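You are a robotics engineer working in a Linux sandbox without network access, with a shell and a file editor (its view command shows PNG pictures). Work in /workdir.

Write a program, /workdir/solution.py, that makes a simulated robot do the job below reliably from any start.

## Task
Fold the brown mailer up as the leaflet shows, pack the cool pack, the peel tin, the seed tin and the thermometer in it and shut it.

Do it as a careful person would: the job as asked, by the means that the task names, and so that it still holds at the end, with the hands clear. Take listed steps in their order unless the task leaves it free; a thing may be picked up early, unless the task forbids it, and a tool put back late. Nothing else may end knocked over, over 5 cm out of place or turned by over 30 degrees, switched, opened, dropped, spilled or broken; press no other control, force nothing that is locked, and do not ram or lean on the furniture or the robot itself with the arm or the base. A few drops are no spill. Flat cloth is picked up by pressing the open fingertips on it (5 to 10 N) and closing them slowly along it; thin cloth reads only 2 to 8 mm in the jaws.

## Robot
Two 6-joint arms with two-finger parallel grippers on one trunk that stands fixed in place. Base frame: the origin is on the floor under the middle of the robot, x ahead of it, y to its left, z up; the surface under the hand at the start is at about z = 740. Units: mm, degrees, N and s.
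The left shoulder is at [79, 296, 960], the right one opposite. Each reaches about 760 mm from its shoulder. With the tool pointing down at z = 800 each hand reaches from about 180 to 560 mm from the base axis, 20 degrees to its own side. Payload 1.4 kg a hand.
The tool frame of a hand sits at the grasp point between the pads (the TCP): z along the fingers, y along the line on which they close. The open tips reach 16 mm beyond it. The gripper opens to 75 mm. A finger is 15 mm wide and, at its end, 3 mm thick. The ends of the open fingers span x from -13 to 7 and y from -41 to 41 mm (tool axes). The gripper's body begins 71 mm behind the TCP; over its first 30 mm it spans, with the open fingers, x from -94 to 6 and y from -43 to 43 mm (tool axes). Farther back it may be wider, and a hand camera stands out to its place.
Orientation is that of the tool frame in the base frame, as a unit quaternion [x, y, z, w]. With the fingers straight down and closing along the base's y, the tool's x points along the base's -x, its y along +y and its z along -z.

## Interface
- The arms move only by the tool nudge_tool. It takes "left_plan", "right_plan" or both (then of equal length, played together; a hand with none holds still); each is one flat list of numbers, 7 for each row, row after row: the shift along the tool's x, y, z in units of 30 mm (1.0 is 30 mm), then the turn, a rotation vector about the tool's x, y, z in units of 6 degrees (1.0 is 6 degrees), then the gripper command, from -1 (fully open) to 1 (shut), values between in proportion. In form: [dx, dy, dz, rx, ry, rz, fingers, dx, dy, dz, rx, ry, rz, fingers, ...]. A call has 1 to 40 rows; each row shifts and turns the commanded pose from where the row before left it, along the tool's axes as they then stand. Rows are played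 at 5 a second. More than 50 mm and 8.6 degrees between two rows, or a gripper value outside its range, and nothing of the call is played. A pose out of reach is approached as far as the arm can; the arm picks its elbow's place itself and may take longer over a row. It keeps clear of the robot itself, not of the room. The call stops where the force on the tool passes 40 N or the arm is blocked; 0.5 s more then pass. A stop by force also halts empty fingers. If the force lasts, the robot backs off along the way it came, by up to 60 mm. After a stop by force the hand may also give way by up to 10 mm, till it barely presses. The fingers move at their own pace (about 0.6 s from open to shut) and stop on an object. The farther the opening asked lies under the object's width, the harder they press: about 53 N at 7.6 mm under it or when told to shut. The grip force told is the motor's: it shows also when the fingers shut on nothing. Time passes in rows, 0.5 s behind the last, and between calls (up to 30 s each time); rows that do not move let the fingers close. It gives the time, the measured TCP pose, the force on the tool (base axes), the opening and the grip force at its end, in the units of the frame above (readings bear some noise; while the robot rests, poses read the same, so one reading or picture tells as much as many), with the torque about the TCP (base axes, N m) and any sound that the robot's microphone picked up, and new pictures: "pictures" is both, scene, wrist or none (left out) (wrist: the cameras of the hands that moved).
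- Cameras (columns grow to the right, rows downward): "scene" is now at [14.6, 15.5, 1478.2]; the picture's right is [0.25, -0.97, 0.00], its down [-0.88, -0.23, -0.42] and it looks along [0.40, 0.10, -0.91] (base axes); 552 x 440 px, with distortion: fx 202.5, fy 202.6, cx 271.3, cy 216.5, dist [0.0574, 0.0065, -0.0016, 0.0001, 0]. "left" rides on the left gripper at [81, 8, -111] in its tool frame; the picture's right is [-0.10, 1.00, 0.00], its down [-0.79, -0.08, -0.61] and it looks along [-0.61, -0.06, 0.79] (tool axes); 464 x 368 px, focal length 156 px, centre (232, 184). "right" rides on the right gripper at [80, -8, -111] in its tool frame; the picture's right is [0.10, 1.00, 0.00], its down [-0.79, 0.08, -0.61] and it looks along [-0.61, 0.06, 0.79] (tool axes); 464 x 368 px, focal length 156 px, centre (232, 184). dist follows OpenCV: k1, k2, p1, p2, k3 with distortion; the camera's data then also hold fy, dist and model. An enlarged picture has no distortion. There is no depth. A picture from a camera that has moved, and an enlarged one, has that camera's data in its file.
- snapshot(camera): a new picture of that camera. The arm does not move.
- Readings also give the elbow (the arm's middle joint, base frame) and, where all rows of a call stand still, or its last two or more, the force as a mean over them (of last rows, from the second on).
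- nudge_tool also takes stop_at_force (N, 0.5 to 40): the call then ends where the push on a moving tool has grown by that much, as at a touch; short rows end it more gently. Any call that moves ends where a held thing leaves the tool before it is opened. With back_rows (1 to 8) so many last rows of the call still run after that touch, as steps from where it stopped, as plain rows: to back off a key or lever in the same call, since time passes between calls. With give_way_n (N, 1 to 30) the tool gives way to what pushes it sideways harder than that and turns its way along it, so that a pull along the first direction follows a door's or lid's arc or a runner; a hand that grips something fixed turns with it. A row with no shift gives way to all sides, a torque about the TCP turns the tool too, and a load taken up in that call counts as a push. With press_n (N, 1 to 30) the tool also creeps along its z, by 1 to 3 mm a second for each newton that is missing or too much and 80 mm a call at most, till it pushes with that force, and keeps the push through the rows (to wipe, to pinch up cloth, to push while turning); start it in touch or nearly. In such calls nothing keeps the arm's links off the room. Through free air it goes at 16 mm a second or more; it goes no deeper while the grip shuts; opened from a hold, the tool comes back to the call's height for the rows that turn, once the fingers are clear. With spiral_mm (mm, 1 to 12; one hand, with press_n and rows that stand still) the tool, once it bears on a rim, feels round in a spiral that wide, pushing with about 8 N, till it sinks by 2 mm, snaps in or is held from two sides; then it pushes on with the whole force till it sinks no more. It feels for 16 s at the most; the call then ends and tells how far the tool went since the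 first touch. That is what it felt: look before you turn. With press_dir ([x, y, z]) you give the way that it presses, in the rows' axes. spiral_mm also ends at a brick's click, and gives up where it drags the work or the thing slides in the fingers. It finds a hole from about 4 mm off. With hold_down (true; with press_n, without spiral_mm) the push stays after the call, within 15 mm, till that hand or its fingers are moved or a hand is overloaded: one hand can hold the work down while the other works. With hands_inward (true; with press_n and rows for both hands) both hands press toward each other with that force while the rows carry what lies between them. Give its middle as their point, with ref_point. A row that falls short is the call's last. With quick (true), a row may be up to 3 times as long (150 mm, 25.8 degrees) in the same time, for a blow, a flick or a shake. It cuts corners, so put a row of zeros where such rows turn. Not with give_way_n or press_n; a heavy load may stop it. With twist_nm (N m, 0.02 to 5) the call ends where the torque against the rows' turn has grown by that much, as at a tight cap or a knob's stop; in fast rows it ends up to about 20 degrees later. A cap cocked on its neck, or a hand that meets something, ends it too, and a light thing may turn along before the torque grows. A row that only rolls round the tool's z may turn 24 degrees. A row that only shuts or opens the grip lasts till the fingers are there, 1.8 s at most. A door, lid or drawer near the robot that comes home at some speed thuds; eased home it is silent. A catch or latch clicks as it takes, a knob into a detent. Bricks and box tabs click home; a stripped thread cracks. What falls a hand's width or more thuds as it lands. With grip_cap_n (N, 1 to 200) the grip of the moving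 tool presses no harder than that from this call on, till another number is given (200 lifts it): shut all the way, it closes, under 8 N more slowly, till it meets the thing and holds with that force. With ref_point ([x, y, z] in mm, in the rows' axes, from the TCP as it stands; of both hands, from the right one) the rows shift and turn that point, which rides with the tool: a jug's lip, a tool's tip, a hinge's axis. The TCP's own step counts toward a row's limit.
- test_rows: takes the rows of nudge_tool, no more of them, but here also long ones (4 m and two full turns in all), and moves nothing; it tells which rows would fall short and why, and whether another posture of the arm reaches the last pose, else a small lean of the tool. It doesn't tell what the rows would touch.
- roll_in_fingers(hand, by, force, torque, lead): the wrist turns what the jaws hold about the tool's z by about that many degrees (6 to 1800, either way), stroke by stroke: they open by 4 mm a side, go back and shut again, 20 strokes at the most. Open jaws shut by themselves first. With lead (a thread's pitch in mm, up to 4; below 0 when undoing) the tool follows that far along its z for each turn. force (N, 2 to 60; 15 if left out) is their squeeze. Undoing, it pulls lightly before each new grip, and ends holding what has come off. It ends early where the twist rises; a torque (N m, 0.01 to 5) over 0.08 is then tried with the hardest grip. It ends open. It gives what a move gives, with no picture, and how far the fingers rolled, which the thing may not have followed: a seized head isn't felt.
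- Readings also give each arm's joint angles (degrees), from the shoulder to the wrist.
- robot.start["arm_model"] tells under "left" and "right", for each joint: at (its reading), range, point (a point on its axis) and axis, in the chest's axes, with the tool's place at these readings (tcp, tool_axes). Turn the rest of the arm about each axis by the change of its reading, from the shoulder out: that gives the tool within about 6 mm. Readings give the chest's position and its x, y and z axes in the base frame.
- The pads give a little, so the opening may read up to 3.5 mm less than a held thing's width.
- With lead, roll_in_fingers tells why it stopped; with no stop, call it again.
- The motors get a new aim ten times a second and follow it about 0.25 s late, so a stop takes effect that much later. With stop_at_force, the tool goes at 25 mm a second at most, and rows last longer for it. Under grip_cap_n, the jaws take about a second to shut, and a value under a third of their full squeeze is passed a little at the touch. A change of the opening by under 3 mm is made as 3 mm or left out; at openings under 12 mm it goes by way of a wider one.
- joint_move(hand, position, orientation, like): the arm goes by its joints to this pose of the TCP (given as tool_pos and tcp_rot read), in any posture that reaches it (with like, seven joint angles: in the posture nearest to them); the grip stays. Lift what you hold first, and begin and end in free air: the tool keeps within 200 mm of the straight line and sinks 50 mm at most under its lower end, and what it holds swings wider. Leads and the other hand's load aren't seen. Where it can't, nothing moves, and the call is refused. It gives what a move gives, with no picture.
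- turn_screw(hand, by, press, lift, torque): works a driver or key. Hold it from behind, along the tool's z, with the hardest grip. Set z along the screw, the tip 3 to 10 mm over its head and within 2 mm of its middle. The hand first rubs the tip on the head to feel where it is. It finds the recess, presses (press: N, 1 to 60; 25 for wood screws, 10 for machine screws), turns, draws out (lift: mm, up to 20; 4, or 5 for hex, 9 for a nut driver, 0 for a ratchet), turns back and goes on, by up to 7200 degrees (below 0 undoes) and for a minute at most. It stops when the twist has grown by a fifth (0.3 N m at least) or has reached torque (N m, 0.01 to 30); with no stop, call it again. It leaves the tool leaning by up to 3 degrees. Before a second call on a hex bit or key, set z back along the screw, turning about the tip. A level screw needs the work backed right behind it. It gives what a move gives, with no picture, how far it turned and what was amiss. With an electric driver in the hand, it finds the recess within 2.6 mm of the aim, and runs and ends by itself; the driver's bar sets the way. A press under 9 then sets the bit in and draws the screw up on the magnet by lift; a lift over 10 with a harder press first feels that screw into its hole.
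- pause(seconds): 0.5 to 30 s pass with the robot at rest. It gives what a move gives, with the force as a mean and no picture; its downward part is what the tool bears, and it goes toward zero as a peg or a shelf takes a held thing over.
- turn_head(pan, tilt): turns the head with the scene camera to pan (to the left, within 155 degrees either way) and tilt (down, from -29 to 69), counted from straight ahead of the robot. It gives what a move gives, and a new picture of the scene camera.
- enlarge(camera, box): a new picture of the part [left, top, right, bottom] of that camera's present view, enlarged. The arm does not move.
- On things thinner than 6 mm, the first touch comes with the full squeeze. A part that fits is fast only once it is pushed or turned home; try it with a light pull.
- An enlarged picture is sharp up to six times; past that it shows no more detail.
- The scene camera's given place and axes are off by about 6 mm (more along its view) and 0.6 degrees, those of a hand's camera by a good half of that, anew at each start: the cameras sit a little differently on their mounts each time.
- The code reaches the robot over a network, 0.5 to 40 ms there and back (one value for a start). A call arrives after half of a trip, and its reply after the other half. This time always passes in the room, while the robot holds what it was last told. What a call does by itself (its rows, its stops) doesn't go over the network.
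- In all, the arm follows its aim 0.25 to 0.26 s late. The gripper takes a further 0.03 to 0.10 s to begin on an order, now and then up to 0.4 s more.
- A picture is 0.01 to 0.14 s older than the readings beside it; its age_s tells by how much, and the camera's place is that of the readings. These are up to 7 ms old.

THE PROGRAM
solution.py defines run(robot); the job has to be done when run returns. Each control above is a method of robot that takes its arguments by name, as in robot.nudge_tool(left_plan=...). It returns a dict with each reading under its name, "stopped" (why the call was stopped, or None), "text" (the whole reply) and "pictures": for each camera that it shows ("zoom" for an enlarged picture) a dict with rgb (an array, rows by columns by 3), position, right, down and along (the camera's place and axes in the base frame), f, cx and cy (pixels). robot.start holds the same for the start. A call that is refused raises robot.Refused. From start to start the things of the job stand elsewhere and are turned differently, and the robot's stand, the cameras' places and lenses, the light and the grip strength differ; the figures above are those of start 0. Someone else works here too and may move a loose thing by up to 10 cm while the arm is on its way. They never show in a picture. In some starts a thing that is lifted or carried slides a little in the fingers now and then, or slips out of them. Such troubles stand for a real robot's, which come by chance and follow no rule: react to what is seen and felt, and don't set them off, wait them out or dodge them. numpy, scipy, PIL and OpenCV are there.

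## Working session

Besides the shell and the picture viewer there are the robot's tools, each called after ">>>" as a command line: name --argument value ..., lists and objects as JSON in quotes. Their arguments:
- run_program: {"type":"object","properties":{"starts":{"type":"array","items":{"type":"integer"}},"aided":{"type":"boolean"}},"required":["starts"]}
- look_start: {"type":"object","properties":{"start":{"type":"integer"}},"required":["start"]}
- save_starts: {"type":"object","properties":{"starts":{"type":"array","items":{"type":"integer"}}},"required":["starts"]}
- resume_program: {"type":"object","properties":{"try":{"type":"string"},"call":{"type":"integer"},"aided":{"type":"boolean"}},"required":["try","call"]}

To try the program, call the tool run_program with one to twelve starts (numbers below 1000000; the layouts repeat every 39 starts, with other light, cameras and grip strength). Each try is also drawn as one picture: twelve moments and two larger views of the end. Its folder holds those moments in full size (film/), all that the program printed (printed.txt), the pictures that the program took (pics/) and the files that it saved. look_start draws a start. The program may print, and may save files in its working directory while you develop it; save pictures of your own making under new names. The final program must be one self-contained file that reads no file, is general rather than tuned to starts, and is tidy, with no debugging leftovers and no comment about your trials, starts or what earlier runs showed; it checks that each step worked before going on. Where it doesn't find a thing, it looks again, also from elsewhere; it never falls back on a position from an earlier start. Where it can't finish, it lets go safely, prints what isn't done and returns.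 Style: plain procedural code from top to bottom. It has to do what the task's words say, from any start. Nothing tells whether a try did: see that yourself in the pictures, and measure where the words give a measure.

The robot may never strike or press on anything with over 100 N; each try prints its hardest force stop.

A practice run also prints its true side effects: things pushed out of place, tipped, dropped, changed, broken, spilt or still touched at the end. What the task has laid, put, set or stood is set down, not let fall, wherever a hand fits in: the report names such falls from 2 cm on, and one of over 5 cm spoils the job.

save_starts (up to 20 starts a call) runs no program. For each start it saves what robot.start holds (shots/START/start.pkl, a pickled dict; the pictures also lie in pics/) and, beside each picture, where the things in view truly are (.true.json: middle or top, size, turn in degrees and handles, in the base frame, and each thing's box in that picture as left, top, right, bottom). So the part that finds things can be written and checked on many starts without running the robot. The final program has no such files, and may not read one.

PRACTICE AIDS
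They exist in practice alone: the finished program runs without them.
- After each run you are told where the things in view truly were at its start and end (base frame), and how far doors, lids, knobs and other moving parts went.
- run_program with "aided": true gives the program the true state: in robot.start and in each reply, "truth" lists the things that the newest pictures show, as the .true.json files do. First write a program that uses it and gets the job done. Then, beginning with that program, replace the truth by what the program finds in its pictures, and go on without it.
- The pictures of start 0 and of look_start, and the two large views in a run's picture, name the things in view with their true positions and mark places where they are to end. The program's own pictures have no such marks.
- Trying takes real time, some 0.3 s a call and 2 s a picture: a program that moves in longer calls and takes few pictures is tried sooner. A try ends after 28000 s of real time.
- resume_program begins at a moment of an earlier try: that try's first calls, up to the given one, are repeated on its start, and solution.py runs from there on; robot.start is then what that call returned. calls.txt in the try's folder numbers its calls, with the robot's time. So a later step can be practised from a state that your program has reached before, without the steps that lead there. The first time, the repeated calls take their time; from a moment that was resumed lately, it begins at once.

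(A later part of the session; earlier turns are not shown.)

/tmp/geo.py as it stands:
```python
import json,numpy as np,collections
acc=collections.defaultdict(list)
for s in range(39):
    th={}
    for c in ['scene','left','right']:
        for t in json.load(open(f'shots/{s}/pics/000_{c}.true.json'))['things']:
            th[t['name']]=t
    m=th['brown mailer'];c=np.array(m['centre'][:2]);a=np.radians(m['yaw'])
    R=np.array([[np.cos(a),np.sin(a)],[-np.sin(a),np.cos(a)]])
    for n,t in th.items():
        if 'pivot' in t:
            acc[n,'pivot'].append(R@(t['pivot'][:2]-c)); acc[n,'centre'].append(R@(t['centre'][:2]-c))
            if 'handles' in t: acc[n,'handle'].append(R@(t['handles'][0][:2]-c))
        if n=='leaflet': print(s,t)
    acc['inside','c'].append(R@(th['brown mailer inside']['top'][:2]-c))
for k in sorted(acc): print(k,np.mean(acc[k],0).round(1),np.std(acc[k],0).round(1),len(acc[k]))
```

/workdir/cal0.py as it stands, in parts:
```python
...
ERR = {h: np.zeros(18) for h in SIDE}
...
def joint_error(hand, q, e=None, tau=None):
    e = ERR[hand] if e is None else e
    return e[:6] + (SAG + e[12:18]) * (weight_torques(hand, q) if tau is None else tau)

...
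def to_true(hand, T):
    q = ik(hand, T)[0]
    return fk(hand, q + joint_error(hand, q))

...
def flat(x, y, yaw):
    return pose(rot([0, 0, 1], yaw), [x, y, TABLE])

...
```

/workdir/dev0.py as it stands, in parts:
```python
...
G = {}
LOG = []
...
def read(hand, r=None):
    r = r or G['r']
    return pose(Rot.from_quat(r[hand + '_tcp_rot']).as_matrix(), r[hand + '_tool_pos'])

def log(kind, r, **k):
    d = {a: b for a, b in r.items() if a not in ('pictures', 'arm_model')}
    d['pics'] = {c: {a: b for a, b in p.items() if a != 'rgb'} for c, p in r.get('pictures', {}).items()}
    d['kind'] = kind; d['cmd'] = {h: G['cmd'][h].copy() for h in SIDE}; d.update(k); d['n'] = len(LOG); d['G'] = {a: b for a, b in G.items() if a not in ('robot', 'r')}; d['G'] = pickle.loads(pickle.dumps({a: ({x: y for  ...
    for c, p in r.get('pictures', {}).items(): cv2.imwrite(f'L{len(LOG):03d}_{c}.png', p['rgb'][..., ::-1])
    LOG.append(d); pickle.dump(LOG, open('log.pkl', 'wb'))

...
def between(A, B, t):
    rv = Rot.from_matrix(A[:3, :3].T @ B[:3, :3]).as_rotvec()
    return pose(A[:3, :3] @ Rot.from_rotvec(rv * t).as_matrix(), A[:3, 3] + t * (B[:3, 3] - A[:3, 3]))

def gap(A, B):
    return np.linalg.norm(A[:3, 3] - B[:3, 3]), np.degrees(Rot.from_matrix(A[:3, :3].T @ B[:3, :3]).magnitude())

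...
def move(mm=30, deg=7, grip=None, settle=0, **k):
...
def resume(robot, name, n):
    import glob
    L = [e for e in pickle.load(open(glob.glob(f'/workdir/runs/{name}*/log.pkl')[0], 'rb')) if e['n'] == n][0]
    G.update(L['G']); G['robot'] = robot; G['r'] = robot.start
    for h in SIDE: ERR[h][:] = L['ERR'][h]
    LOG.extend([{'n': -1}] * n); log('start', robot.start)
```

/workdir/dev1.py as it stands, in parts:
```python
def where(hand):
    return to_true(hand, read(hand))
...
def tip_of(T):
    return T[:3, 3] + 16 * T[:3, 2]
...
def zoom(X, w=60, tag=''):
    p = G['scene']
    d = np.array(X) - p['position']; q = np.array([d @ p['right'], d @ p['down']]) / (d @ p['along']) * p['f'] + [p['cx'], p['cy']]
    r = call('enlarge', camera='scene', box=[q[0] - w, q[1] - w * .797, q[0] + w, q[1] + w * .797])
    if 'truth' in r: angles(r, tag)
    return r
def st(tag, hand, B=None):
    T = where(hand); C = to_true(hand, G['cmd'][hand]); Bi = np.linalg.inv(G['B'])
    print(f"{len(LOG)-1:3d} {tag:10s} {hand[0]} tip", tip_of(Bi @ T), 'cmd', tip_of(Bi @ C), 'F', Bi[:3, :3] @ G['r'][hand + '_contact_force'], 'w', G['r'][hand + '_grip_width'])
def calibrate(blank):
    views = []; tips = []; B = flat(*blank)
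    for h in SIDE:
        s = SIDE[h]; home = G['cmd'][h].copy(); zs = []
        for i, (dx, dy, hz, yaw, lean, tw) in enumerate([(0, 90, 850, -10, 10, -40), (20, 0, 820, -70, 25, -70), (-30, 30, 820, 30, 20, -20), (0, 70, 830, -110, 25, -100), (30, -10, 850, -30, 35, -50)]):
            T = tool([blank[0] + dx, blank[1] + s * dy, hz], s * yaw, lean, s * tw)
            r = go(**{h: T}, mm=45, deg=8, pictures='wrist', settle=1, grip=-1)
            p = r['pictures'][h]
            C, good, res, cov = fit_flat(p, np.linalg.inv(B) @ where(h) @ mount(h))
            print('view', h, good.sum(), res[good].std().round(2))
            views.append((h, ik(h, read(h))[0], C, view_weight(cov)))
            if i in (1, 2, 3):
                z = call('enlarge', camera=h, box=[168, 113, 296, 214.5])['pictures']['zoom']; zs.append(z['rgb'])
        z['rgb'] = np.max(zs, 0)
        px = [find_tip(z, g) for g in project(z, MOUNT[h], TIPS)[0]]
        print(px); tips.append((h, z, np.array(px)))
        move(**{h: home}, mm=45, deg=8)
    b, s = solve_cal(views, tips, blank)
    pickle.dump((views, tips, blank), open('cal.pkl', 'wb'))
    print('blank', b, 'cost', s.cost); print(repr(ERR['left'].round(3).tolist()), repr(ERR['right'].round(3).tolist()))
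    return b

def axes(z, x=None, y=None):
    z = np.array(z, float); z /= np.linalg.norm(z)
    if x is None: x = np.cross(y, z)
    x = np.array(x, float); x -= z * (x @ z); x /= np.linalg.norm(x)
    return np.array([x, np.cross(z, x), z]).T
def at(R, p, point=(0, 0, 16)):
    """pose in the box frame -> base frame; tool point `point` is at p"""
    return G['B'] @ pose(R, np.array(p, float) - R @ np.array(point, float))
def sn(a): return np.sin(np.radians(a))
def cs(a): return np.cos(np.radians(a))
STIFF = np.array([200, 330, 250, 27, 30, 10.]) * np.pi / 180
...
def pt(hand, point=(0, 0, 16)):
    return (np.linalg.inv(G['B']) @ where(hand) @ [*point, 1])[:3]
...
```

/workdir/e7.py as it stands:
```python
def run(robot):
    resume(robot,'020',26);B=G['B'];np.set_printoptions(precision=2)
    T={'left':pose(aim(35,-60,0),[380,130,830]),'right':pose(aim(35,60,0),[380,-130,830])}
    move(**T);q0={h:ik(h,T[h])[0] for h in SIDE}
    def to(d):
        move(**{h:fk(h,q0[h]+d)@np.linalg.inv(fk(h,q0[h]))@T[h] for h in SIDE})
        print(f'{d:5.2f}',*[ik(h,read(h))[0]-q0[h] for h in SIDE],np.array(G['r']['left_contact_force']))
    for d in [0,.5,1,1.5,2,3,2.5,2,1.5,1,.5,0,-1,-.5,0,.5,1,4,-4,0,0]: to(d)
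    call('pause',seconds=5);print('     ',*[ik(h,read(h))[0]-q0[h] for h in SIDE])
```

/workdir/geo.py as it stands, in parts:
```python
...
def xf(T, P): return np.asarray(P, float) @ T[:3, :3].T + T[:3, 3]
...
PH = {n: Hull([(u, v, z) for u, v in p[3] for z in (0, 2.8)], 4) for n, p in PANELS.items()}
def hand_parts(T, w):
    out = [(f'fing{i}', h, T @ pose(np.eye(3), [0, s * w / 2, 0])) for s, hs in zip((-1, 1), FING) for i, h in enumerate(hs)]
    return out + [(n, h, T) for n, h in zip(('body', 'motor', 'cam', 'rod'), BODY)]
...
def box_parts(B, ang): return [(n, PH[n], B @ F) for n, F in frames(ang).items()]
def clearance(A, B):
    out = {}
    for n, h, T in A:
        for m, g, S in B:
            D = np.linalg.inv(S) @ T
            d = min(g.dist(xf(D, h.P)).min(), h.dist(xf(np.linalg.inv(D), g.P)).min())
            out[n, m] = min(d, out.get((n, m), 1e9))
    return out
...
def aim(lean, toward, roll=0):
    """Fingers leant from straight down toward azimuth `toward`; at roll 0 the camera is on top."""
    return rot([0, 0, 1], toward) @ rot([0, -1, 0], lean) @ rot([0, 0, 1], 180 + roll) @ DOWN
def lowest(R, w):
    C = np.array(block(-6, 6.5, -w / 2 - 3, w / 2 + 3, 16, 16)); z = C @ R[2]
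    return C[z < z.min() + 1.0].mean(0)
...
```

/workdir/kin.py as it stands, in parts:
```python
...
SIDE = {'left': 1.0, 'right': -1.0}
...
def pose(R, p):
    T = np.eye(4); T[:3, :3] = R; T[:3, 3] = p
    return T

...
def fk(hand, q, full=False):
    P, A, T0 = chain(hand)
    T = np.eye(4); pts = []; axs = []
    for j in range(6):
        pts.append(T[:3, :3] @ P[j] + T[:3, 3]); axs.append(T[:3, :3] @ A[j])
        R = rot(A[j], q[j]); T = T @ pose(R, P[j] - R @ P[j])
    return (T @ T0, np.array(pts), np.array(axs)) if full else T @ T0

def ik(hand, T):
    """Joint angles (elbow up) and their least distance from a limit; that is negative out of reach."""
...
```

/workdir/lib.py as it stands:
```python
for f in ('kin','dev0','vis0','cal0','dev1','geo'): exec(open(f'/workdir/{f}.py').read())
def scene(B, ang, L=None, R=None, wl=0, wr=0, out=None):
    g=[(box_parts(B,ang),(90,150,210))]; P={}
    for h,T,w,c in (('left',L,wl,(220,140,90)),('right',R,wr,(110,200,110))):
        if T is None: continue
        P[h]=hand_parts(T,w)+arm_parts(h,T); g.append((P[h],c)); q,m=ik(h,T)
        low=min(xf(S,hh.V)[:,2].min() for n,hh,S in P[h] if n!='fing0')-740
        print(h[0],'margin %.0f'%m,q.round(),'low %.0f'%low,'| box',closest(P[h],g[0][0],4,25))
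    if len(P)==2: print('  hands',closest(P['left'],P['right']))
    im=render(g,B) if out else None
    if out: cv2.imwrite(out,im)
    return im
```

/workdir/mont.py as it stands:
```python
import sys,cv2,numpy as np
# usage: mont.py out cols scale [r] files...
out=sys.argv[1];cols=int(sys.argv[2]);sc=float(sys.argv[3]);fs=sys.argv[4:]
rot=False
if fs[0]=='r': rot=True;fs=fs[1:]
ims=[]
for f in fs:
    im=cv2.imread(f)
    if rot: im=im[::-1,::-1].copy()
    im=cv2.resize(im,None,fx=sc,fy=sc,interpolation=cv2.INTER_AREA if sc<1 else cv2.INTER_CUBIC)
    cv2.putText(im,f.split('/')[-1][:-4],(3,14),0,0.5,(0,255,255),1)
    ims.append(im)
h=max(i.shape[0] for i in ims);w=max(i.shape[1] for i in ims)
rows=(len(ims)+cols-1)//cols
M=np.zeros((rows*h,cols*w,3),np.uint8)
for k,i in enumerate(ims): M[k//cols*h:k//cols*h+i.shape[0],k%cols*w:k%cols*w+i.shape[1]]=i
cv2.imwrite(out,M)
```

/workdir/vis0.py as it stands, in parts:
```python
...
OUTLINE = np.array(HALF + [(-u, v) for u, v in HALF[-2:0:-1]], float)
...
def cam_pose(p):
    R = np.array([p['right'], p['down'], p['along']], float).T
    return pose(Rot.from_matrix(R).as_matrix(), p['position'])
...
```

>>> resume_program --try "020_start24" --call 26

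```text
start 24: the program ran to its end; ended at 85 s after 23 calls; force stops 0; side effects: none; picture: runs/023_start24/film.png
truly, at the start (base frame, mm): brown mailer middle [415.0, -8.0, 741.0], turned -72.0 degrees; cool pack middle [483.0, 480.0, 749.0], turned -146.0 degrees; brown mailer inside top [419.0, -6.0, 743.0], turned -72.0 degrees; peel tin middle [507.0, 230.0, 749.0], turned -20.0 degrees; seed tin middle [605.0, -152.0, 749.0], turned -138.0 degrees; thermometer middle [508.0, -346.0, 748.0], turned -20.0 degrees; brown mailer right front ear middle [372.0, -143.0, 741.0], turned to -0.0 degrees (shut 90.0, open 0.0); brown mailer left inner wall middle [357.0, 170.0, 741.0], turned to 0.0 degrees (shut 90.0, open 0.0); brown mailer right inner wall middle [474.0, -185.0, 741.0], turned to 0.0 degrees (shut 90.0, open 0.0); brown mailer right wall top middle [464.0, -155.0, 741.0], turned to 0.0 degrees (shut 90.0, open 0.0); brown mailer left wall top middle [367.0, 139.0, 741.0], turned to 0.0 degrees (shut 90.0, open 0.0); brown mailer right outer wall middle [454.0, -124.0, 741.0], turned to -0.0 degrees (shut 90.0, open 0.0)
truly, at the end (base frame, mm): brown mailer middle [416.0, -9.0, 742.0], turned -72.0 degrees; brown mailer inside top [420.0, -8.0, 743.0], turned -72.0 degrees; peel tin middle [507.0, 230.0, 749.0], turned -20.0 degrees; seed tin middle [605.0, -152.0, 749.0], turned -138.0 degrees; thermometer middle [508.0, -346.0, 748.0], turned -20.0 degrees; brown mailer left outer wall middle [377.0, 107.0, 742.0], turned to 0.0 degrees (shut 90.0, open 0.0); brown mailer right front ear middle [373.0, -145.0, 742.0], turned to 0.0 degrees (shut 90.0, open 0.0); brown mailer left wall top middle [367.0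, 137.0, 742.0], turned to -0.0 degrees (shut 90.0, open 0.0); brown mailer left inner wall middle [357.0, 168.0, 742.0], turned to -0.0 degrees (shut 90.0, open 0.0); brown mailer left back ear middle [460.0, 126.0, 742.0], turned to 0.0 degrees (shut 90.0, open 0.0); brown mailer right outer wall middle [455.0, -126.0, 742.0], turned to 0.0 degrees (shut 90.0, open 0.0); brown mailer right wall top middle [465.0, -156.0, 742.0], turned to -0.0 degrees (shut 90.0, open 0.0); brown mailer left front ear middle [300.0, 73.0, 742.0], turned to 0.0 degrees (shut 90.0, open 0.0); brown mailer right inner wall middle [475.0, -187.0, 742.0], turned to -0.0 degrees (shut 90.0, open 0.0); brown mailer front wall middle [335.0, -36.0, 742.0], turned to 0.0 degrees (shut 90.0, open 0.0); brown mailer back wall middle [497.0, 18.0, 742.0], turned to 0.0 degrees (shut 90.0, open 0.0)
truly, parts that move: brown mailer right front ear turns from 90 (shut) to 0 (open) degrees: -0 at the start, -0 to -0 on the way, 0 at the end; brown mailer left inner wall turns from 90 (shut) to 0 (open) degrees: 0 at the start, 0 to 0 on the way, -0 at the end; brown mailer right inner wall turns from 90 (shut) to 0 (open) degrees: 0 at the start, 0 to 0 on the way, -0 at the end; brown mailer right wall top turns from 90 (shut) to 0 (open) degrees: 0 at the start, 0 to 0 on the way, -0 at the end; brown mailer left wall top turns from 90 (shut) to 0 (open) degrees: 0 at the start, 0 to 0 on the way, -0 at the end; brown mailer right outer wall turns from 90 (shut) to 0 (open) degrees: -0 at the start, -0 to -0 on the way, 0 at the end; brown mailer left back ear turns from 90 (shut) to 0 (open) degrees: 0 at the start, 0 to 0 on the way, 0 at the end; brown mailer left outer wall turns from 90 (shut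) to 0 (open) degrees: 0 at the start, 0 to 0 on the way, 0 at the end
ow 17: joint 6 at its end (1 is at the shoulder); short by 15.0 mm and 5.0 degrees)
 0.00 [ -4.23   6.22  -6.46   0.02  -8.26 -30.71] [ -7.6   -3.24  -4.39  15.88  -3.23 -21.27] [ 3.6  0.7 -2.7]
 0.50 [ -4.07   6.27  -6.18  -0.26  -7.22 -30.41] [ -7.43  -2.82  -3.94  15.84  -3.06 -21.09] [-0.7  1.5  1.5]
 1.00 [ -3.9    6.93  -5.64  -0.01  -5.92 -30.38] [ -7.3   -2.67  -3.04  15.82  -2.05 -20.66] [-3.4  0.4  1.7]
 1.50 [ -3.82   7.74  -4.93  -0.03  -5.   -30.26] [ -7.36  -2.28  -2.15  16.07  -1.5  -20.79] [0.5 1.  2.4]
 2.00 [ -3.93   8.4   -4.63  -0.13  -3.92 -30.24] [ -7.35  -1.82  -1.44  16.38  -0.64 -20.79] [0.1 0.5 2.2]
 3.00 [ -3.71   9.85  -3.74   0.31  -1.58 -30.02] [ -7.34  -1.07  -0.53  17.57   1.12 -20.7 ] [-0.2  1.5  2.2]
 2.50 [ -3.7    9.48  -4.01   0.4   -1.45 -29.81] [ -7.36  -1.06  -1.16  18.12   1.29 -20.87] [ 0.7  0.1 -3.2]
 2.00 [ -3.73   8.71  -4.35   0.29  -2.12 -29.82] [ -7.38  -1.21  -1.71  17.82   0.62 -20.75] [ 0.1  0.2 -3.2]
 1.50 [ -3.75   8.18  -4.96   0.38  -3.31 -29.75] [ -7.31  -1.79  -2.09  17.21  -0.09 -20.63] [-0.1 -0.3 -3.2]
 1.00 [ -3.81   7.12  -5.09   0.31  -4.32 -29.84] [ -7.41  -2.14  -2.84  16.75  -0.9  -20.81] [ 0.4  0.  -2.6]
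 0.50 [ -3.94   6.55  -5.54   0.14  -5.55 -29.86] [ -7.33  -2.72  -3.33  16.22  -1.61 -20.63] [ 3.  -0.1 -2. ]
 0.00 [ -4.25   6.03  -6.14   0.02  -6.91 -29.9 ] [ -7.47  -3.38  -4.    15.92  -2.45 -20.6 ] [ 1.8 -1.5 -3.3]
-1.00 [ -4.23   4.4   -6.54  -0.9   -8.39 -29.79] [ -8.17  -3.76  -5.75  15.85  -4.3  -20.98] [ 0.1 -1.7 -3.3]
-0.50 [ -4.31   4.89  -6.74  -0.74  -8.85 -29.88] [ -7.99  -3.75  -4.93  15.32  -4.44 -20.85] [-0.2 -0.4  3.1]
 0.00 [ -3.97   5.67  -6.16  -0.77  -7.94 -29.78] [ -7.88  -3.55  -4.07  15.49  -4.11 -20.92] [0.3 0.9 2. ]
 0.50 [ -3.97   6.43  -5.71  -0.58  -6.91 -29.87] [ -7.58  -3.35  -3.18  15.35  -2.87 -20.71] [-2.6  0.8  2.1]
 1.00 [ -4.04   7.18  -5.63  -0.36  -6.11 -29.84] [ -7.47  -3.02  -2.41  15.43  -2.27 -20.61] [-1.2  1.4  1.5]
 4.00 [ -4.01  11.53  -3.25   0.75   0.29 -29.92] [ -7.5   -0.77   1.24  18.3    2.76 -20.79] [-0.1  1.5  1. ]
-4.00 [ -5.31   0.37  -9.52  -2.42 -14.38 -30.28] [ -9.65  -6.6   -9.58  13.47  -9.12 -22.01] [ 0.2 -0.6 -1.8]
 0.00 [ -4.12   5.2   -6.4   -0.49  -8.51 -30.34] [ -7.73  -3.88  -4.09  15.14  -4.32 -21.29] [-0.3  2.1  2.5]
 0.00 [ -4.07   5.3   -6.44  -0.32  -7.92 -30.35] [ -7.75  -3.6   -4.3   15.52  -4.06 -21.33] [-0.2  1.9  1.5]
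      [ -4.04   5.28  -6.3   -0.45  -7.86 -30.24] [ -7.71  -3.63  -4.32  15.5   -3.95 -21.29]
```

```bash
cd /workdir && sed -i 's/rot(\[0, 0, 1\], 180 + roll) @ DOWN/rot([0, 0, 1], roll) @ DOWN/; s/at roll 0 the camera is on top/at roll 0 the camera trails, underneath/' geo.py && cat > dry.py <<'E'
import sys,os,glob,pickle,re,io,contextlib
src=open('/workdir/solution.py').read(); os.chdir('/workdir/tmp'); S={}; exec(src.replace("pickle.dump(LOG, open('log.pkl', 'wb'))","pass"),S)
import numpy as np
Rot=S['Rot']
m=re.search(r"resume\(robot, ?'(\d+)', ?(\d+)\)",src.split('def run(')[-1])
LL=[e for e in pickle.load(open(glob.glob(f'/workdir/runs/{m[1]}*/log.pkl')[0],'rb')) if 0<=e['n']<=int(m[2])]
L=LL[-1]; tr=[e['truth'] for e in LL if 'truth' in e]
class R:
    class Refused(Exception): pass
    def __init__(s):
        s.start=s.r={k:v for k,v in L.items() if k not in('G','ERR','cmd','pics','kind','n','args')}; s.T={h:L['cmd'][h].copy() for h in S['SIDE']}; s.n=int(m[2]); s.r['pictures']={}
        if tr: s.r['truth']=tr[-1]
    def out(s):
        s.n+=1; s.r=dict(s.r,stopped=None,text='time')
        for h,T in s.T.items(): s.r[h+'_tool_pos']=T[:3,3].tolist(); s.r[h+'_tcp_rot']=Rot.from_matrix(T[:3,:3]).as_quat().tolist()
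        return s.r
    def nudge_tool(s,**k):
        s.r=dict(s.r); worst={}; n=max(len(k.get(h+'_plan',[])) for h in s.T)//7; near=(99,)
        for i in range(n):
            for h in s.T:
                if h+'_plan' not in k: continue
                r=np.array(k[h+'_plan'][7*i:7*i+7])
                if np.linalg.norm(r[:3])*30>50 or np.linalg.norm(r[3:6])*6>8.6: print('!! row too long',s.n+1,r,file=sys.stderr)
                s.T[h]=s.T[h]@S['pose'](Rot.from_rotvec(np.radians(r[3:6]*6)).as_matrix(),r[:3]*30); s.r[h+'_grip_width']=(1-r[6])*37.5
                q,mg=S['ik'](h,s.T[h])
                if mg<worst.get(h,(3,))[0]: worst[h]=(round(mg),q.round().tolist())
            if i%3==0 or i==n-1:
                P={h:S['hand_parts'](S['to_true'](h,s.T[h]),s.r[h+'_grip_width']) for h in s.T}
                if np.linalg.norm(s.T['left'][:3,3]-s.T['right'][:3,3])<330:
                    c=S['clearance'](P['left'],P['right']); a=min(c,key=c.get); near=min(near,(round(c[a]),a,i))
                for h in P:
                    z=min((S['xf'](T,hh.V)[:,2].min()-740,nm) for nm,hh,T in P[h] if nm[:4]!='fing' or nm>'fing1')
                    if z[0]<6 and h+'_plan' in k: worst[h+'low']=(round(z[0]),z[1])
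        if near[0]<10: worst['hands']=near
        if worst: print('!!',s.n+1,worst,file=sys.stderr)
        return s.out()
    def __getattr__(s,a): return lambda **k: s.out()
o=io.StringIO()
with contextlib.redirect_stdout(o if len(sys.argv)<2 else sys.stdout): r=R(); S['run'](r)
print('dry run ok, calls',r.n)
E
cat > mk.sh <<'E'
#!/bin/bash
cd /workdir; cat kin.py dev0.py vis0.py cal0.py dev1.py geo.py $([ -f act.py ] && echo act.py) "$@" > solution.py; python3 dry.py
E
sed -i 's/aim(35,-60,0)/aim(30,-60,0)/; s/aim(35,60,0)/aim(30,60,0)/' e7.py; ./mk.sh e7.py
```

```text
dry run ok, calls 49
```

>>> resume_program --try "020_start24" --call 26

```text
start 24: the program ran to its end; ended at 83 s after 23 calls; force stops 0; side effects: none; picture: runs/024_start24/film.png
truly, at the start (base frame, mm): brown mailer middle [415.0, -8.0, 741.0], turned -72.0 degrees; cool pack middle [483.0, 480.0, 749.0], turned -146.0 degrees; brown mailer inside top [419.0, -6.0, 743.0], turned -72.0 degrees; peel tin middle [507.0, 230.0, 749.0], turned -20.0 degrees; seed tin middle [605.0, -152.0, 749.0], turned -138.0 degrees; thermometer middle [508.0, -346.0, 748.0], turned -20.0 degrees; brown mailer right front ear middle [372.0, -143.0, 741.0], turned to -0.0 degrees (shut 90.0, open 0.0); brown mailer left inner wall middle [357.0, 170.0, 741.0], turned to 0.0 degrees (shut 90.0, open 0.0); brown mailer right inner wall middle [474.0, -185.0, 741.0], turned to 0.0 degrees (shut 90.0, open 0.0); brown mailer right wall top middle [464.0, -155.0, 741.0], turned to 0.0 degrees (shut 90.0, open 0.0); brown mailer left wall top middle [367.0, 139.0, 741.0], turned to 0.0 degrees (shut 90.0, open 0.0); brown mailer right outer wall middle [454.0, -124.0,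 741.0], turned to -0.0 degrees (shut 90.0, open 0.0)
truly, at the end (base frame, mm): brown mailer middle [416.0, -9.0, 742.0], turned -72.0 degrees; cool pack middle [483.0, 480.0, 749.0], turned -146.0 degrees; brown mailer inside top [420.0, -8.0, 743.0], turned -72.0 degrees; peel tin middle [507.0, 230.0, 749.0], turned -20.0 degrees; seed tin middle [605.0, -152.0, 749.0], turned -138.0 degrees; thermometer middle [508.0, -346.0, 748.0], turned -20.0 degrees; brown mailer right front ear middle [373.0, -145.0, 742.0], turned to 0.0 degrees (shut 90.0, open 0.0); brown mailer left wall top middle [367.0, 137.0, 742.0], turned to -0.0 degrees (shut 90.0, open 0.0); brown mailer left outer wall middle [377.0, 107.0, 742.0], turned to 0.0 degrees (shut 90.0, open 0.0); brown mailer left inner wall middle [357.0, 168.0, 742.0], turned to -0.0 degrees (shut 90.0, open 0.0); brown mailer right outer wall middle [455.0, -126.0, 742.0], turned to 0.0 degrees (shut 90.0, open 0.0); brown mailer left back ear middle [460.0, 126.0, 742.0], turned to 0.0 degrees (shut 90.0, open 0.0); brown mailer right wall top middle [465.0, -156.0, 742.0], turned to -0.0 degrees (shut 90.0, open 0.0); brown mailer left front ear middle [300.0, 73.0, 742.0], turned to 0.0 degrees (shut 90.0, open 0.0); brown mailer front wall middle [335.0, -36.0, 742.0], turned to 0.0 degrees (shut 90.0, open 0.0); brown mailer right inner wall middle [475.0, -187.0, 742.0], turned to -0.0 degrees (shut 90.0, open 0.0)
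truly, parts that move: brown mailer right front ear turns from 90 (shut) to 0 (open) degrees: -0 at the start, -0 to -0 on the way, 0 at the end; brown mailer left inner wall turns from 90 (shut) to 0 (open) degrees: 0 at the start, 0 to 0 on the way, -0 at the end; brown mailer right inner wall turns from 90 (shut) to 0 (open) degrees: 0 at the start, 0 to 0 on the way, -0 at the end; brown mailer right wall top turns from 90 (shut) to 0 (open) degrees: 0 at the start, 0 to 0 on the way, -0 at the end; brown mailer left wall top turns from 90 (shut) to 0 (open) degrees: 0 at the start, 0 to 0 on the way, -0 at the end; brown mailer right outer wall turns from 90 (shut) to 0 (open) degrees: -0 at the start, -0 to -0 on the way, 0 at the end; brown mailer left back ear turns from 90 (shut) to 0 (open) degrees: 0 at the start, 0 to 0 on the way, 0 at the end; brown mailer left outer wall turns from 90 (shut) to 0 (open) degrees: 0 at the start, 0 to 0 on the way, 0 at the end
 0.00 [-0.02  0.45 -0.64  1.1  -0.52  0.72] [ 0.   -0.4   0.39  0.36  0.41  0.89] [ 3.4 -3.  -0.8]
 0.50 [ 0.51  0.52  0.2   0.91 -0.09  0.74] [0.42 0.41 0.24 0.61 0.46 0.85] [ 2.6  0.2 -0.6]
 1.00 [0.91 0.83 0.68 1.   0.31 0.77] [0.83 0.83 0.94 0.52 0.42 0.86] [-0.1  0.2  1.5]
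 1.50 [1.63 1.14 1.48 1.15 0.98 1.08] [1.47 1.15 1.58 0.92 0.97 1.31] [-0.2 -0.3  2.1]
 2.00 [2.21 1.74 1.77 1.73 1.69 1.82] [2.07 1.86 1.9  1.41 1.52 1.71] [0.5 2.  2.3]
 3.00 [3.13 2.72 2.89 2.58 2.45 2.5 ] [3.07 2.68 3.15 2.18 2.62 2.96] [-1.1  1.4  2.2]
 2.50 [2.86 2.62 2.64 2.81 2.67 2.73] [2.55 2.52 2.9  2.45 2.54 2.9 ] [ 3.4 -1.6 -1.6]
 2.00 [2.41 2.28 2.05 2.63 2.55 2.75] [2.19 2.45 1.98 2.42 2.55 2.97] [ 0.  -0.6 -2.7]
 1.50 [2.03 1.58 1.76 2.03 2.39 2.7 ] [1.74 1.86 1.69 1.87 2.21 2.59] [ 0.7 -1.4 -2.2]
 1.00 [1.38 1.07 1.23 1.63 1.79 1.83] [1.18 1.43 0.96 1.48 1.6  1.66] [ 0.3 -0.8 -2.6]
 0.50 [0.92 0.67 0.61 1.23 1.4  1.47] [0.74 0.93 0.75 0.85 1.24 1.42] [ 0.4 -0.9 -2. ]
 0.00 [0.34 0.16 0.21 0.65 0.8  0.9 ] [ 0.11  0.54 -0.17  0.71  0.45  0.67] [ 1.6 -2.1 -3.2]
-1.00 [-0.53 -0.84 -0.58 -0.65  0.05  0.04] [-0.74 -0.56 -1.05 -0.19 -0.1  -0.01] [ 0.5 -1.6 -3.2]
-0.50 [-0.28 -0.68 -0.47 -0.7  -0.01 -0.09] [-0.4  -0.55 -0.54 -0.76 -0.12  0.08] [-0.2 -0.1  2.9]
 0.00 [ 0.2  -0.17  0.17 -0.49  0.06  0.07] [-0.06 -0.46  0.49 -0.73 -0.14  0.1 ] [-0.6 -0.2  2.2]
 0.50 [ 0.76  0.31  0.51 -0.25  0.15  0.45] [ 0.32  0.06  0.93 -0.46  0.02  0.32] [-0.3  0.4  2.1]
 1.00 [1.23 0.86 0.78 0.48 0.56 0.67] [1.05 0.67 1.31 0.16 0.54 0.76] [-0.3  0.7  1.7]
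 4.00 [4.3  3.79 3.75 3.53 3.56 3.59] [4.04 3.36 4.12 3.6  3.67 3.75] [-0.3  1.6  1.1]
-4.00 [-3.5  -4.08 -3.78 -3.14 -2.89 -2.74] [-3.96 -3.99 -3.88 -2.96 -3.29 -3.21] [ 0.2  0.1 -3.9]
 0.00 [ 0.4  -0.43 -0.43 -0.04 -0.42 -0.46] [ 0.16 -0.34 -0.26 -0.3  -0.43 -0.28] [-1.   0.3  1.4]
 0.00 [ 0.31 -0.4  -0.32  0.01 -0.25 -0.2 ] [ 0.21 -0.51  0.05 -0.4  -0.09  0.11] [ 0.3 -0.3  2.2]
      [ 0.3  -0.36 -0.31  0.09 -0.22 -0.18] [ 0.22 -0.46  0.07 -0.35 -0.08  0.1 ]
```

```bash
cd /workdir && cat > t2.py <<'E'
exec(open('lib.py').read())
import glob
L=[e for e in pickle.load(open(glob.glob('runs/022*/log.pkl')[0],'rb')) if e['n']>=0]
for e in L[2:14]:
    G.update(e['G']);G['r']=e
    for h in SIDE: ERR[h][:]=e['ERR'][h]
    Bi=np.linalg.inv(G['B'])
    print(e['n'],e['kind'][:5],*[f"{h[0]} {pt(h)} cmd {tip_of(Bi@to_true(h,e['cmd'][h]))} F {Bi[:3,:3]@e[h+'_contact_force']}" for h in SIDE])
E
python3 t2.py; python3 mont.py tmp/m.png 3 0.8 runs/022*/L0{59,61,65}_zoom.png
```

```text
56 nudge l [15.6 37.  31.3] cmd [15.5 40.  29.1] F [ 0.  -1.8  1.9] r [  28.5 -139.4   36.5] cmd [  30.1 -137.4   38. ] F [-0.3 -0.3  2.8]
57 nudge l [ 6.9 34.7  1.7] cmd [ -0.7  39.5 -18.1] F [-4.9  3.3 15.4] r [  28.5 -139.4   36.4] cmd [  30.1 -137.4   38. ] F [0.2 0.2 2.4]
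58 nudge l [ 8.  34.6  4.9] cmd [ -0.7  39.5 -18.1] F [-2.3  2.2  4.5] r [  31.2 -129.3    6.6] cmd [  30.1 -106.4    4. ] F [-0.3  1.1  0.1]Traceback (most recent call last):
  File "/workdir/t2.py", line 8, in <module>
    print(e['n'],e['kind'][:5],*[f"{h[0]} {pt(h)} cmd {tip_of(Bi@to_true(h,e['cmd'][h]))} F {Bi[:3,:3]@e[h+'_contact_force']}" for h in SIDE])
                                           ~~^^^
  File "<string>", line 71, in pt
  File "<string>", line 2, in where
  File "<string>", line 9, in read
KeyError: 'left_tcp_rot'
```

View /workdir/tmp/m.png

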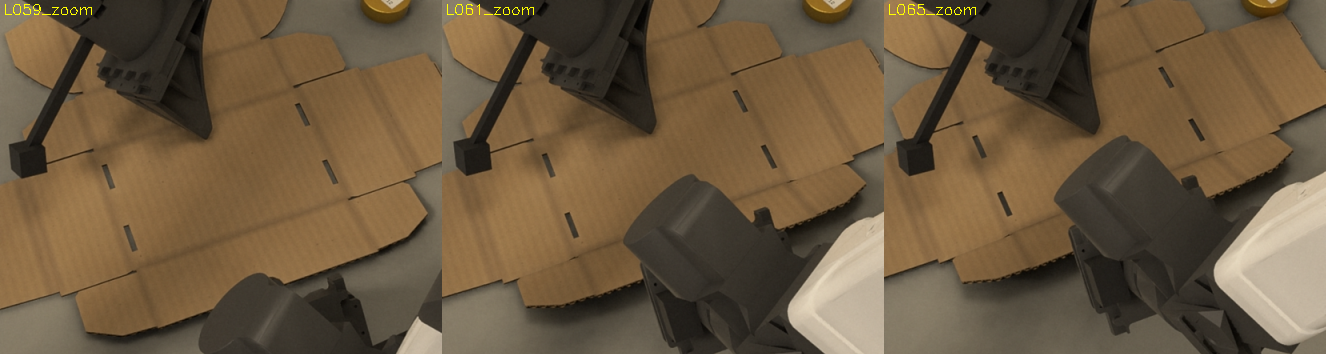

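```bash
cd /workdir && sed -i 's/for h in ways: G\[.cmd.\]\[h\] = read(h)/for h in SIDE: G["cmd"][h] = read(h)/' dev0.py && cat > act.py <<'E'
PLAY = np.array([.12, .3, .12, .55, .6, .55])
TIP = (0, 0, 16)
def hands():
    if 'H' not in G:
        G['H'] = {h: dict(T=to_true(h, G['cmd'][h]), F=np.zeros(3), at=np.array(TIP, float), lag=np.zeros(6), q=ik(h, G['cmd'][h])[0], trim=np.zeros(6)) for h in SIDE}
    return G['H']
def goal(R, p, point=TIP, F=(0, 0, 0)):
    """Tool axes R and tool point `point` at p, pushing with F; all in the box's frame."""
    return dict(T=at(R, p, point), F=G['B'][:3, :3] @ np.array(F, float), at=np.array(point, float))
def command(hand, g):
    H = hands()[hand]; q = ik(hand, g['T'])[0]; _, P, A = fk(hand, q, True)
    tau = (np.cross((xf(g['T'], g['at']) - P) / 1e3, g['F']) * A).sum(1)
    q = q - joint_error(hand, q)
    H['lag'] = np.clip(H['lag'] + (q - H['q']) / .4, -1, 1); H['q'] = q
    return fk(hand, q + tau / STIFF + PLAY * H['lag'] + H['trim'])
def blend(a, b, t):
    c = a['at'] + t * (b['at'] - a['at']); S = pose(np.eye(3), b['at'])
    return dict(T=between(a['T'] @ S, b['T'] @ S, t) @ np.linalg.inv(S), F=a['F'] + t * (b['F'] - a['F']), at=c)
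def drive(mm=30, deg=7, grip=None, settle=0, **k):
    ways = {h: k.pop(h) for h in SIDE if h in k}; ways = {h: w if isinstance(w, list) else [w] for h, w in ways.items()}
    legs = max(len(w) for w in ways.values()); rows = {h: [] for h in ways}; H = hands()
    for i in range(legs):
        to = {h: w[min(i, len(w) - 1)] for h, w in ways.items()}; n = 1
        for h, g in to.items():
            d, a = gap(H[h]['T'], g['T']); n = max(n, int(np.ceil(max(d / mm, a / deg, np.linalg.norm(g['F'] - H[h]['F']) / 8))))
            if ik(h, g['T'])[1] < 1: print('UNREACHABLE', h, g['T'][:3, 3], ik(h, g['T']))
        for h, g in to.items():
            a = dict(H[h]); rows[h] += [command(h, blend(a, g, (j + 1) / n)) for j in range(n)]; H[h].update(g)
    r = move(48, 8.5, grip, settle, **rows, **k)
    if r['stopped']:
        for h in SIDE: H[h].update(T=where(h), F=np.zeros(3), q=ik(h, read(h))[0], trim=np.zeros(6))
    return r
def stay(hand): return {k: hands()[hand][k] for k in ('T', 'F', 'at')}
def miss(hand):
    g = hands()[hand]
    return xf(g['T'], g['at']) - xf(where(hand), g['at'])
def give(hand):
    """mm per N at the hand's working point."""
    g = hands()[hand]; _, P, A = fk(hand, ik(hand, g['T'])[0], True)
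    J = np.cross(A, xf(g['T'], g['at']) - P)
    return J.T @ (J / (STIFF * 180 / np.pi)[:, None]) / 1e3
def insist(hand, tol=2.0, times=3, most=15):
    for i in range(times):
        e = miss(hand)
        if np.linalg.norm(e) < tol: break
        g = stay(hand); F = g['F'] + np.linalg.solve(give(hand), e) * .9
        drive(**{hand: dict(g, F=F * min(1, most / np.linalg.norm(F)))})
def sh(tag, hand):
    g = hands()[hand]; Ri = G['B'][:3, :3].T
    print(len(LOG) - 1, tag, hand[0], pt(hand, g['at']), 'miss', Ri @ miss(hand), 'ff', Ri @ g['F'], 'F', Ri @ G['r'][hand + '_contact_force'], 'w', G['r'][hand + '_grip_width'])
E
cat > e6.py <<'E'
def run(robot):
    resume(robot,'022',55);B=G['B']
    RL=aim(45,-25,60);lp=lowest(RL,0)
    RR=axes([0,sn(40),-cs(40)],x=[1,0,0]);tp=(0,-3,16)
    P=lambda v,z,F=(0,0,0):goal(RR,[25,v,z],tp,F)
    drive(left=goal(RL,[15,30,20],lp));sh('above','left');drive(left=goal(RL,[15,30,2.8],lp,[0,0,-22]),mm=8);sh('hold','left')
    drive(right=P(-122,9),mm=10);sh('pre','right');insist('right',1);sh('pre','right')
    drive(right=P(-106,9),mm=6);sh('under','right')
    def arc(a,f=4,r=46): return P(-56.5-r*cs(a)-2*sn(a),1.4+r*sn(a)-2*cs(a),[0,f*sn(a),f*cs(a)])
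    a0=15
    for top in (60,90,120,145,170):
        drive(right=[arc(a) for a in range(a0,top+1,5)],mm=10);sh(f'{top}','right');insist('right',3,2);sh(f'{top}','right');sh('hold','left');zoom(B[:3,3],50,'held')
        a0=max(20,top//2-20)
        drive(right=[arc(a,0) for a in range(top,a0,-10)],mm=20);zoom(B[:3,3],50,'free')
E
./mk.sh e6.py
```

```text
dry run ok, calls 84!! 57 {'leftlow': (-6, 'fing2')}
```

>>> resume_program --try "022_start24" --call 55 --aided true

```text
start 24: the program ran to its end; ended at 150 s after 36 calls; force stops 1, the hardest at 40 N; side effects: post box is still touched; picture: runs/025_start24/film.png
truly, at the start (base frame, mm): brown mailer middle [415.0, -8.0, 741.0], turned -72.0 degrees; cool pack middle [483.0, 480.0, 749.0], turned -146.0 degrees; brown mailer inside top [419.0, -6.0, 743.0], turned -72.0 degrees; peel tin middle [507.0, 230.0, 749.0], turned -20.0 degrees; seed tin middle [605.0, -152.0, 749.0], turned -138.0 degrees; thermometer middle [508.0, -346.0, 748.0], turned -20.0 degrees; brown mailer right front ear middle [372.0, -143.0, 741.0], turned to -0.0 degrees (shut 90.0, open 0.0); brown mailer left inner wall middle [357.0, 170.0, 741.0], turned to 0.0 degrees (shut 90.0, open 0.0); brown mailer right inner wall middle [474.0, -185.0, 741.0], turned to 0.0 degrees (shut 90.0, open 0.0); brown mailer right wall top middle [464.0, -155.0, 741.0], turned to 0.0 degrees (shut 90.0, open 0.0); brown mailer left wall top middle [367.0, 139.0, 741.0], turned to 0.0 degrees (shut 90.0, open 0.0); brown mailer right outer wall middle [454.0, -124.0, 741.0], turned to -0.0 degrees (shut 90.0, open 0.0)
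truly, at the end (base frame, mm): brown mailer middle [436.0, -2.0, 741.0], turned -68.0 degrees; cool pack middle [483.0, 480.0, 749.0], turned -146.0 degrees; brown mailer inside top [440.0, 0.0, 743.0], turned -68.0 degrees; peel tin middle [507.0, 230.0, 749.0], turned -20.0 degrees; seed tin middle [605.0, -152.0, 749.0], turned -138.0 degrees; thermometer middle [508.0, -346.0, 748.0], turned -20.0 degrees; brown mailer front wall middle [384.0, -23.0, 770.0], turned to 90.1 degrees (shut 90.0, open 0.0); brown mailer back wall middle [516.0, 30.0, 742.0], turned to 0.0 degrees (shut 90.0, open 0.0); brown mailer right front ear middle [410.0, -130.0, 769.0], turned to -38.7 degrees (shut 90.0, open 0.0); brown mailer right outer wall middle [482.0, -116.0, 742.0], turned to 0.4 degrees (shut 90.0, open 0.0); brown mailer right back ear middle [557.0, -78.0, 742.0], turned to 0.3 degrees (shut 90.0, open 0.0); brown mailer left outer wall middle [391.0, 112.0, 742.0], turned to 0.4 degrees (shut 90.0, open 0.0); brown mailer left back ear middle [472.0, 136.0, 742.0], turned to 0.3 degrees (shut 90.0, open 0.0); brown mailer left front ear middle [329.0, 73.0, 769.0], turned to -38.7 degrees (shut 90.0, open 0.0); brown mailer lid middle [594.0, 61.0, 742.0], turned to 0.0 degrees (shut 90.0, open 0.0); brown mailer right wall top middle [494.0, -146.0, 742.0], turned to 0.0 degrees (shut 90.0, open 0.0)
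truly, parts that move: brown mailer right front ear turns from 90 (shut) to 0 (open) degrees: -0 at the start, -78.9 to -0 on the way, -38.7 at the end; brown mailer left inner wall turns from 90 (shut) to 0 (open) degrees: 0 at the start, 0 to 0 on the way, -0 at the end; brown mailer right inner wall turns from 90 (shut) to 0 (open) degrees: 0 at the start, 0 to 0 on the way, 0 at the end; brown mailer right wall top turns from 90 (shut) to 0 (open) degrees: 0 at the start, 0 to 0 on the way, 0 at the end; brown mailer left wall top turns from 90 (shut) to 0 (open) degrees: 0 at the start, -0.1 to 0 on the way, -0 at the end; brown mailer right outer wall turns from 90 (shut) to 0 (open) degrees: -0 at the start, -0 to 0.5 on the way, 0.4 at the end; brown mailer front wall turns from 90 (shut) to 0 (open) degrees: 12.6 at the start, 12.5 to 161.8 on the way, 90.1 at the end; brown mailer left back ear turns from 90 (shut) to 0 (open) degrees: 0 at the start, 0 to 0.3 on the way, 0.3 at the end
] w 0.0
63 60 r [ 29.1 -94.9  31.3] miss [-4.1 13.7  9. ] ff [0.  3.5 2. ] F [ -1.4 -11.8  -1.5] w 0.0
65 60 r [ 27.1 -78.   42.8] miss [-2.1 -3.3 -2.5] ff [-1.3 13.4 -2.3] F [ 4.1 -8.6  0.1] w 0.0
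65 hold l [10.9 24.8 -3.2] miss [4.1 5.2 6. ] ff [  0.   0. -22.] F [-6.   2.6 20.8] w 0.0
 66 held box [429.0, -2.0, 741.0] -69.0 0 {'fw': 61.1}
 68 free box [429.0, -2.0, 741.0] -69.0 0 {'fw': 30.1}
69 90 r [ 28.4 -66.5  40.2] miss [-3.4  8.   7.2] ff [0. 4. 0.] F [  2.2 -10.4   2.8] w 0.0
71 90 r [ 27.6 -63.3  42.9] miss [-2.6  4.8  4.5] ff [-0.9  7.7  3.7] F [-1.4 -2.5 -1.4] w 0.0
71 hold l [11.1 24.7 -3.2] miss [3.9 5.3 6. ] ff [  0.   0. -22.] F [-4.6  2.7 19.9] w 0.0
 72 held box [429.0, -2.0, 741.0] -69.0 0 {'fw': 80.0}
 74 free box [429.0, -3.0, 741.0] -69.0 0 {'fw': 40.2}
75 120 r [ 27.  -40.5  36.9] miss [-2.   5.3  5.3] ff [-0.   3.5 -2. ] F [ 2.2 -7.8  3.9] w 0.0
77 120 r [ 26.5 -39.   38.1] miss [-1.5  3.7  4.2] ff [-0.5  4.2  2.7] F [ 3.5 -7.6  1.2] w 0.0
77 hold l [11.2 24.8 -3.2] miss [3.8 5.2 6. ] ff [  0.   0. -22.] F [-5.   2.4 20.3] w 0.0
 78 held box [429.0, -3.0, 741.0] -69.0 0 {'fw': 119.4}
 80 free box [429.0, -3.0, 741.0] -69.0 0 {'fw': 63.7}
81 145 r [ 27.8 -26.1  27.3] miss [-2.8  6.1  2.1] ff [ 0.   2.3 -3.3] F [  0.1 -19.3  17.7] w 0.0
83 145 r [ 27.6 -23.5  25.6] miss [-2.6  3.5  3.8] ff [-0.9 10.9 -8.3] F [ -3.5 -11.5  11.1] w 0.0
83 hold l [11.4 25.1 -3.5] miss [3.6 4.9 6.3] ff [  0.   0. -22.] F [-5.5  2.4 19.4] w 0.0
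 84 held box [429.0, -3.0, 741.0] -69.0 0 {'fw': 148.9, 'rfe': -35.2, 'lfe': -35.2}
 86 free box [429.0, -3.0, 741.0] -69.0 0 {'fw': 81.4, 'rfe': -14.6, 'lfe': -14.6}
87 170 r [ 26.2 -14.1  17.6] miss [-1.2  2.  -3.9] ff [ 0.   0.9 -3.9] F [ -2.8 -24.3  28.5] w 0.0
STOPPED stopped in row 2 (right hand): the force on the tool passed its limit at 40 N (the readings are from after the stop); the commanded pose is now the measured one
   NOTE 88 stops so far: 1, the hardest at 40 N
   NOTE 88 stopped in row 2 (right hand): the force on the tool passed its limit at 40 N (the readings are from after the stop); the commanded pose is now the measured one
88 170 r [25.9 -9.4 23.6] miss [0. 0. 0.] ff [0. 0. 0.] F [-1.5 -4.7  6.9] w 0.0
88 hold l [14.7 26.8  1. ] miss [0. 0. 0.] ff [0. 0. 0.] F [0.1 0.5 3.3] w 0.0
 89 held box [434.0, -2.0, 741.0] -69.0 0 {'fw': 158.0, 'rfe': -71.8, 'lfe': -71.8}
   NOTE 90 stops so far: 1, the hardest at 40 N
 91 free box [436.0, -2.0, 741.0] -68.0 0 {'fw': 90.1, 'rfe': -38.7, 'lfe': -38.7}
```

```bash
cd /workdir
cat > t2.py <<'E'
exec(open('lib.py').read())
import json
ims=[]
for s in range(39):
    st=pickle.load(open(f'shots/{s}/start.pkl','rb')); p=st['pictures']['scene']
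    X,Y=np.meshgrid(np.arange(950,50,-5.),np.arange(750,-750,-5.),indexing='ij')
    P=np.stack([X,Y,0*X+740],-1).reshape(-1,3); C=cam_pose(p); d=(P-C[:3,3])@C[:3,:3]
    K=np.array([[p['f'],0,p['cx']],[0,p.get('fy',p['f']),p['cy']],[0,0,1]]); q=cv2.projectPoints(d,np.zeros(3),np.zeros(3),K,np.array(p['dist'],float))[0].reshape(*X.shape,2).astype('f4')
    im=cv2.remap(p['rgb'][...,::-1].copy(),q[...,0],q[...,1],cv2.INTER_LINEAR); im=cv2.convertScaleAbs(im,alpha=110/np.median(im))
    f=lambda x,y:(int((750-y)/5),int((950-x)/5))
    cv2.circle(im,f(380,0),48,(0,255,0),1)
    for t in json.load(open(f'shots/{s}/pics/000_scene.true.json'))['things']:
        if t['name'] in('cool pack','peel tin','seed tin','thermometer'): cv2.circle(im,f(*t['centre'][:2]),2,(0,0,255),-1)
        if t['name']=='brown mailer': cv2.polylines(im,[np.array([f(*x[:2]) for x in xf(flat(*t['centre'][:2],t['yaw']),np.c_[OUTLINE,0*OUTLINE[:,0]])])],True,(0,255,255),1)
    cv2.putText(im,str(s),(3,14),0,.5,(255,255,255),1); ims.append(im)
ims.append(0*im)
cv2.imwrite('tmp/m.png',np.vstack([np.hstack(ims[i:i+5]) for i in range(0,40,5)]))
E
python3 t2.py
```

```text
(no output)
```

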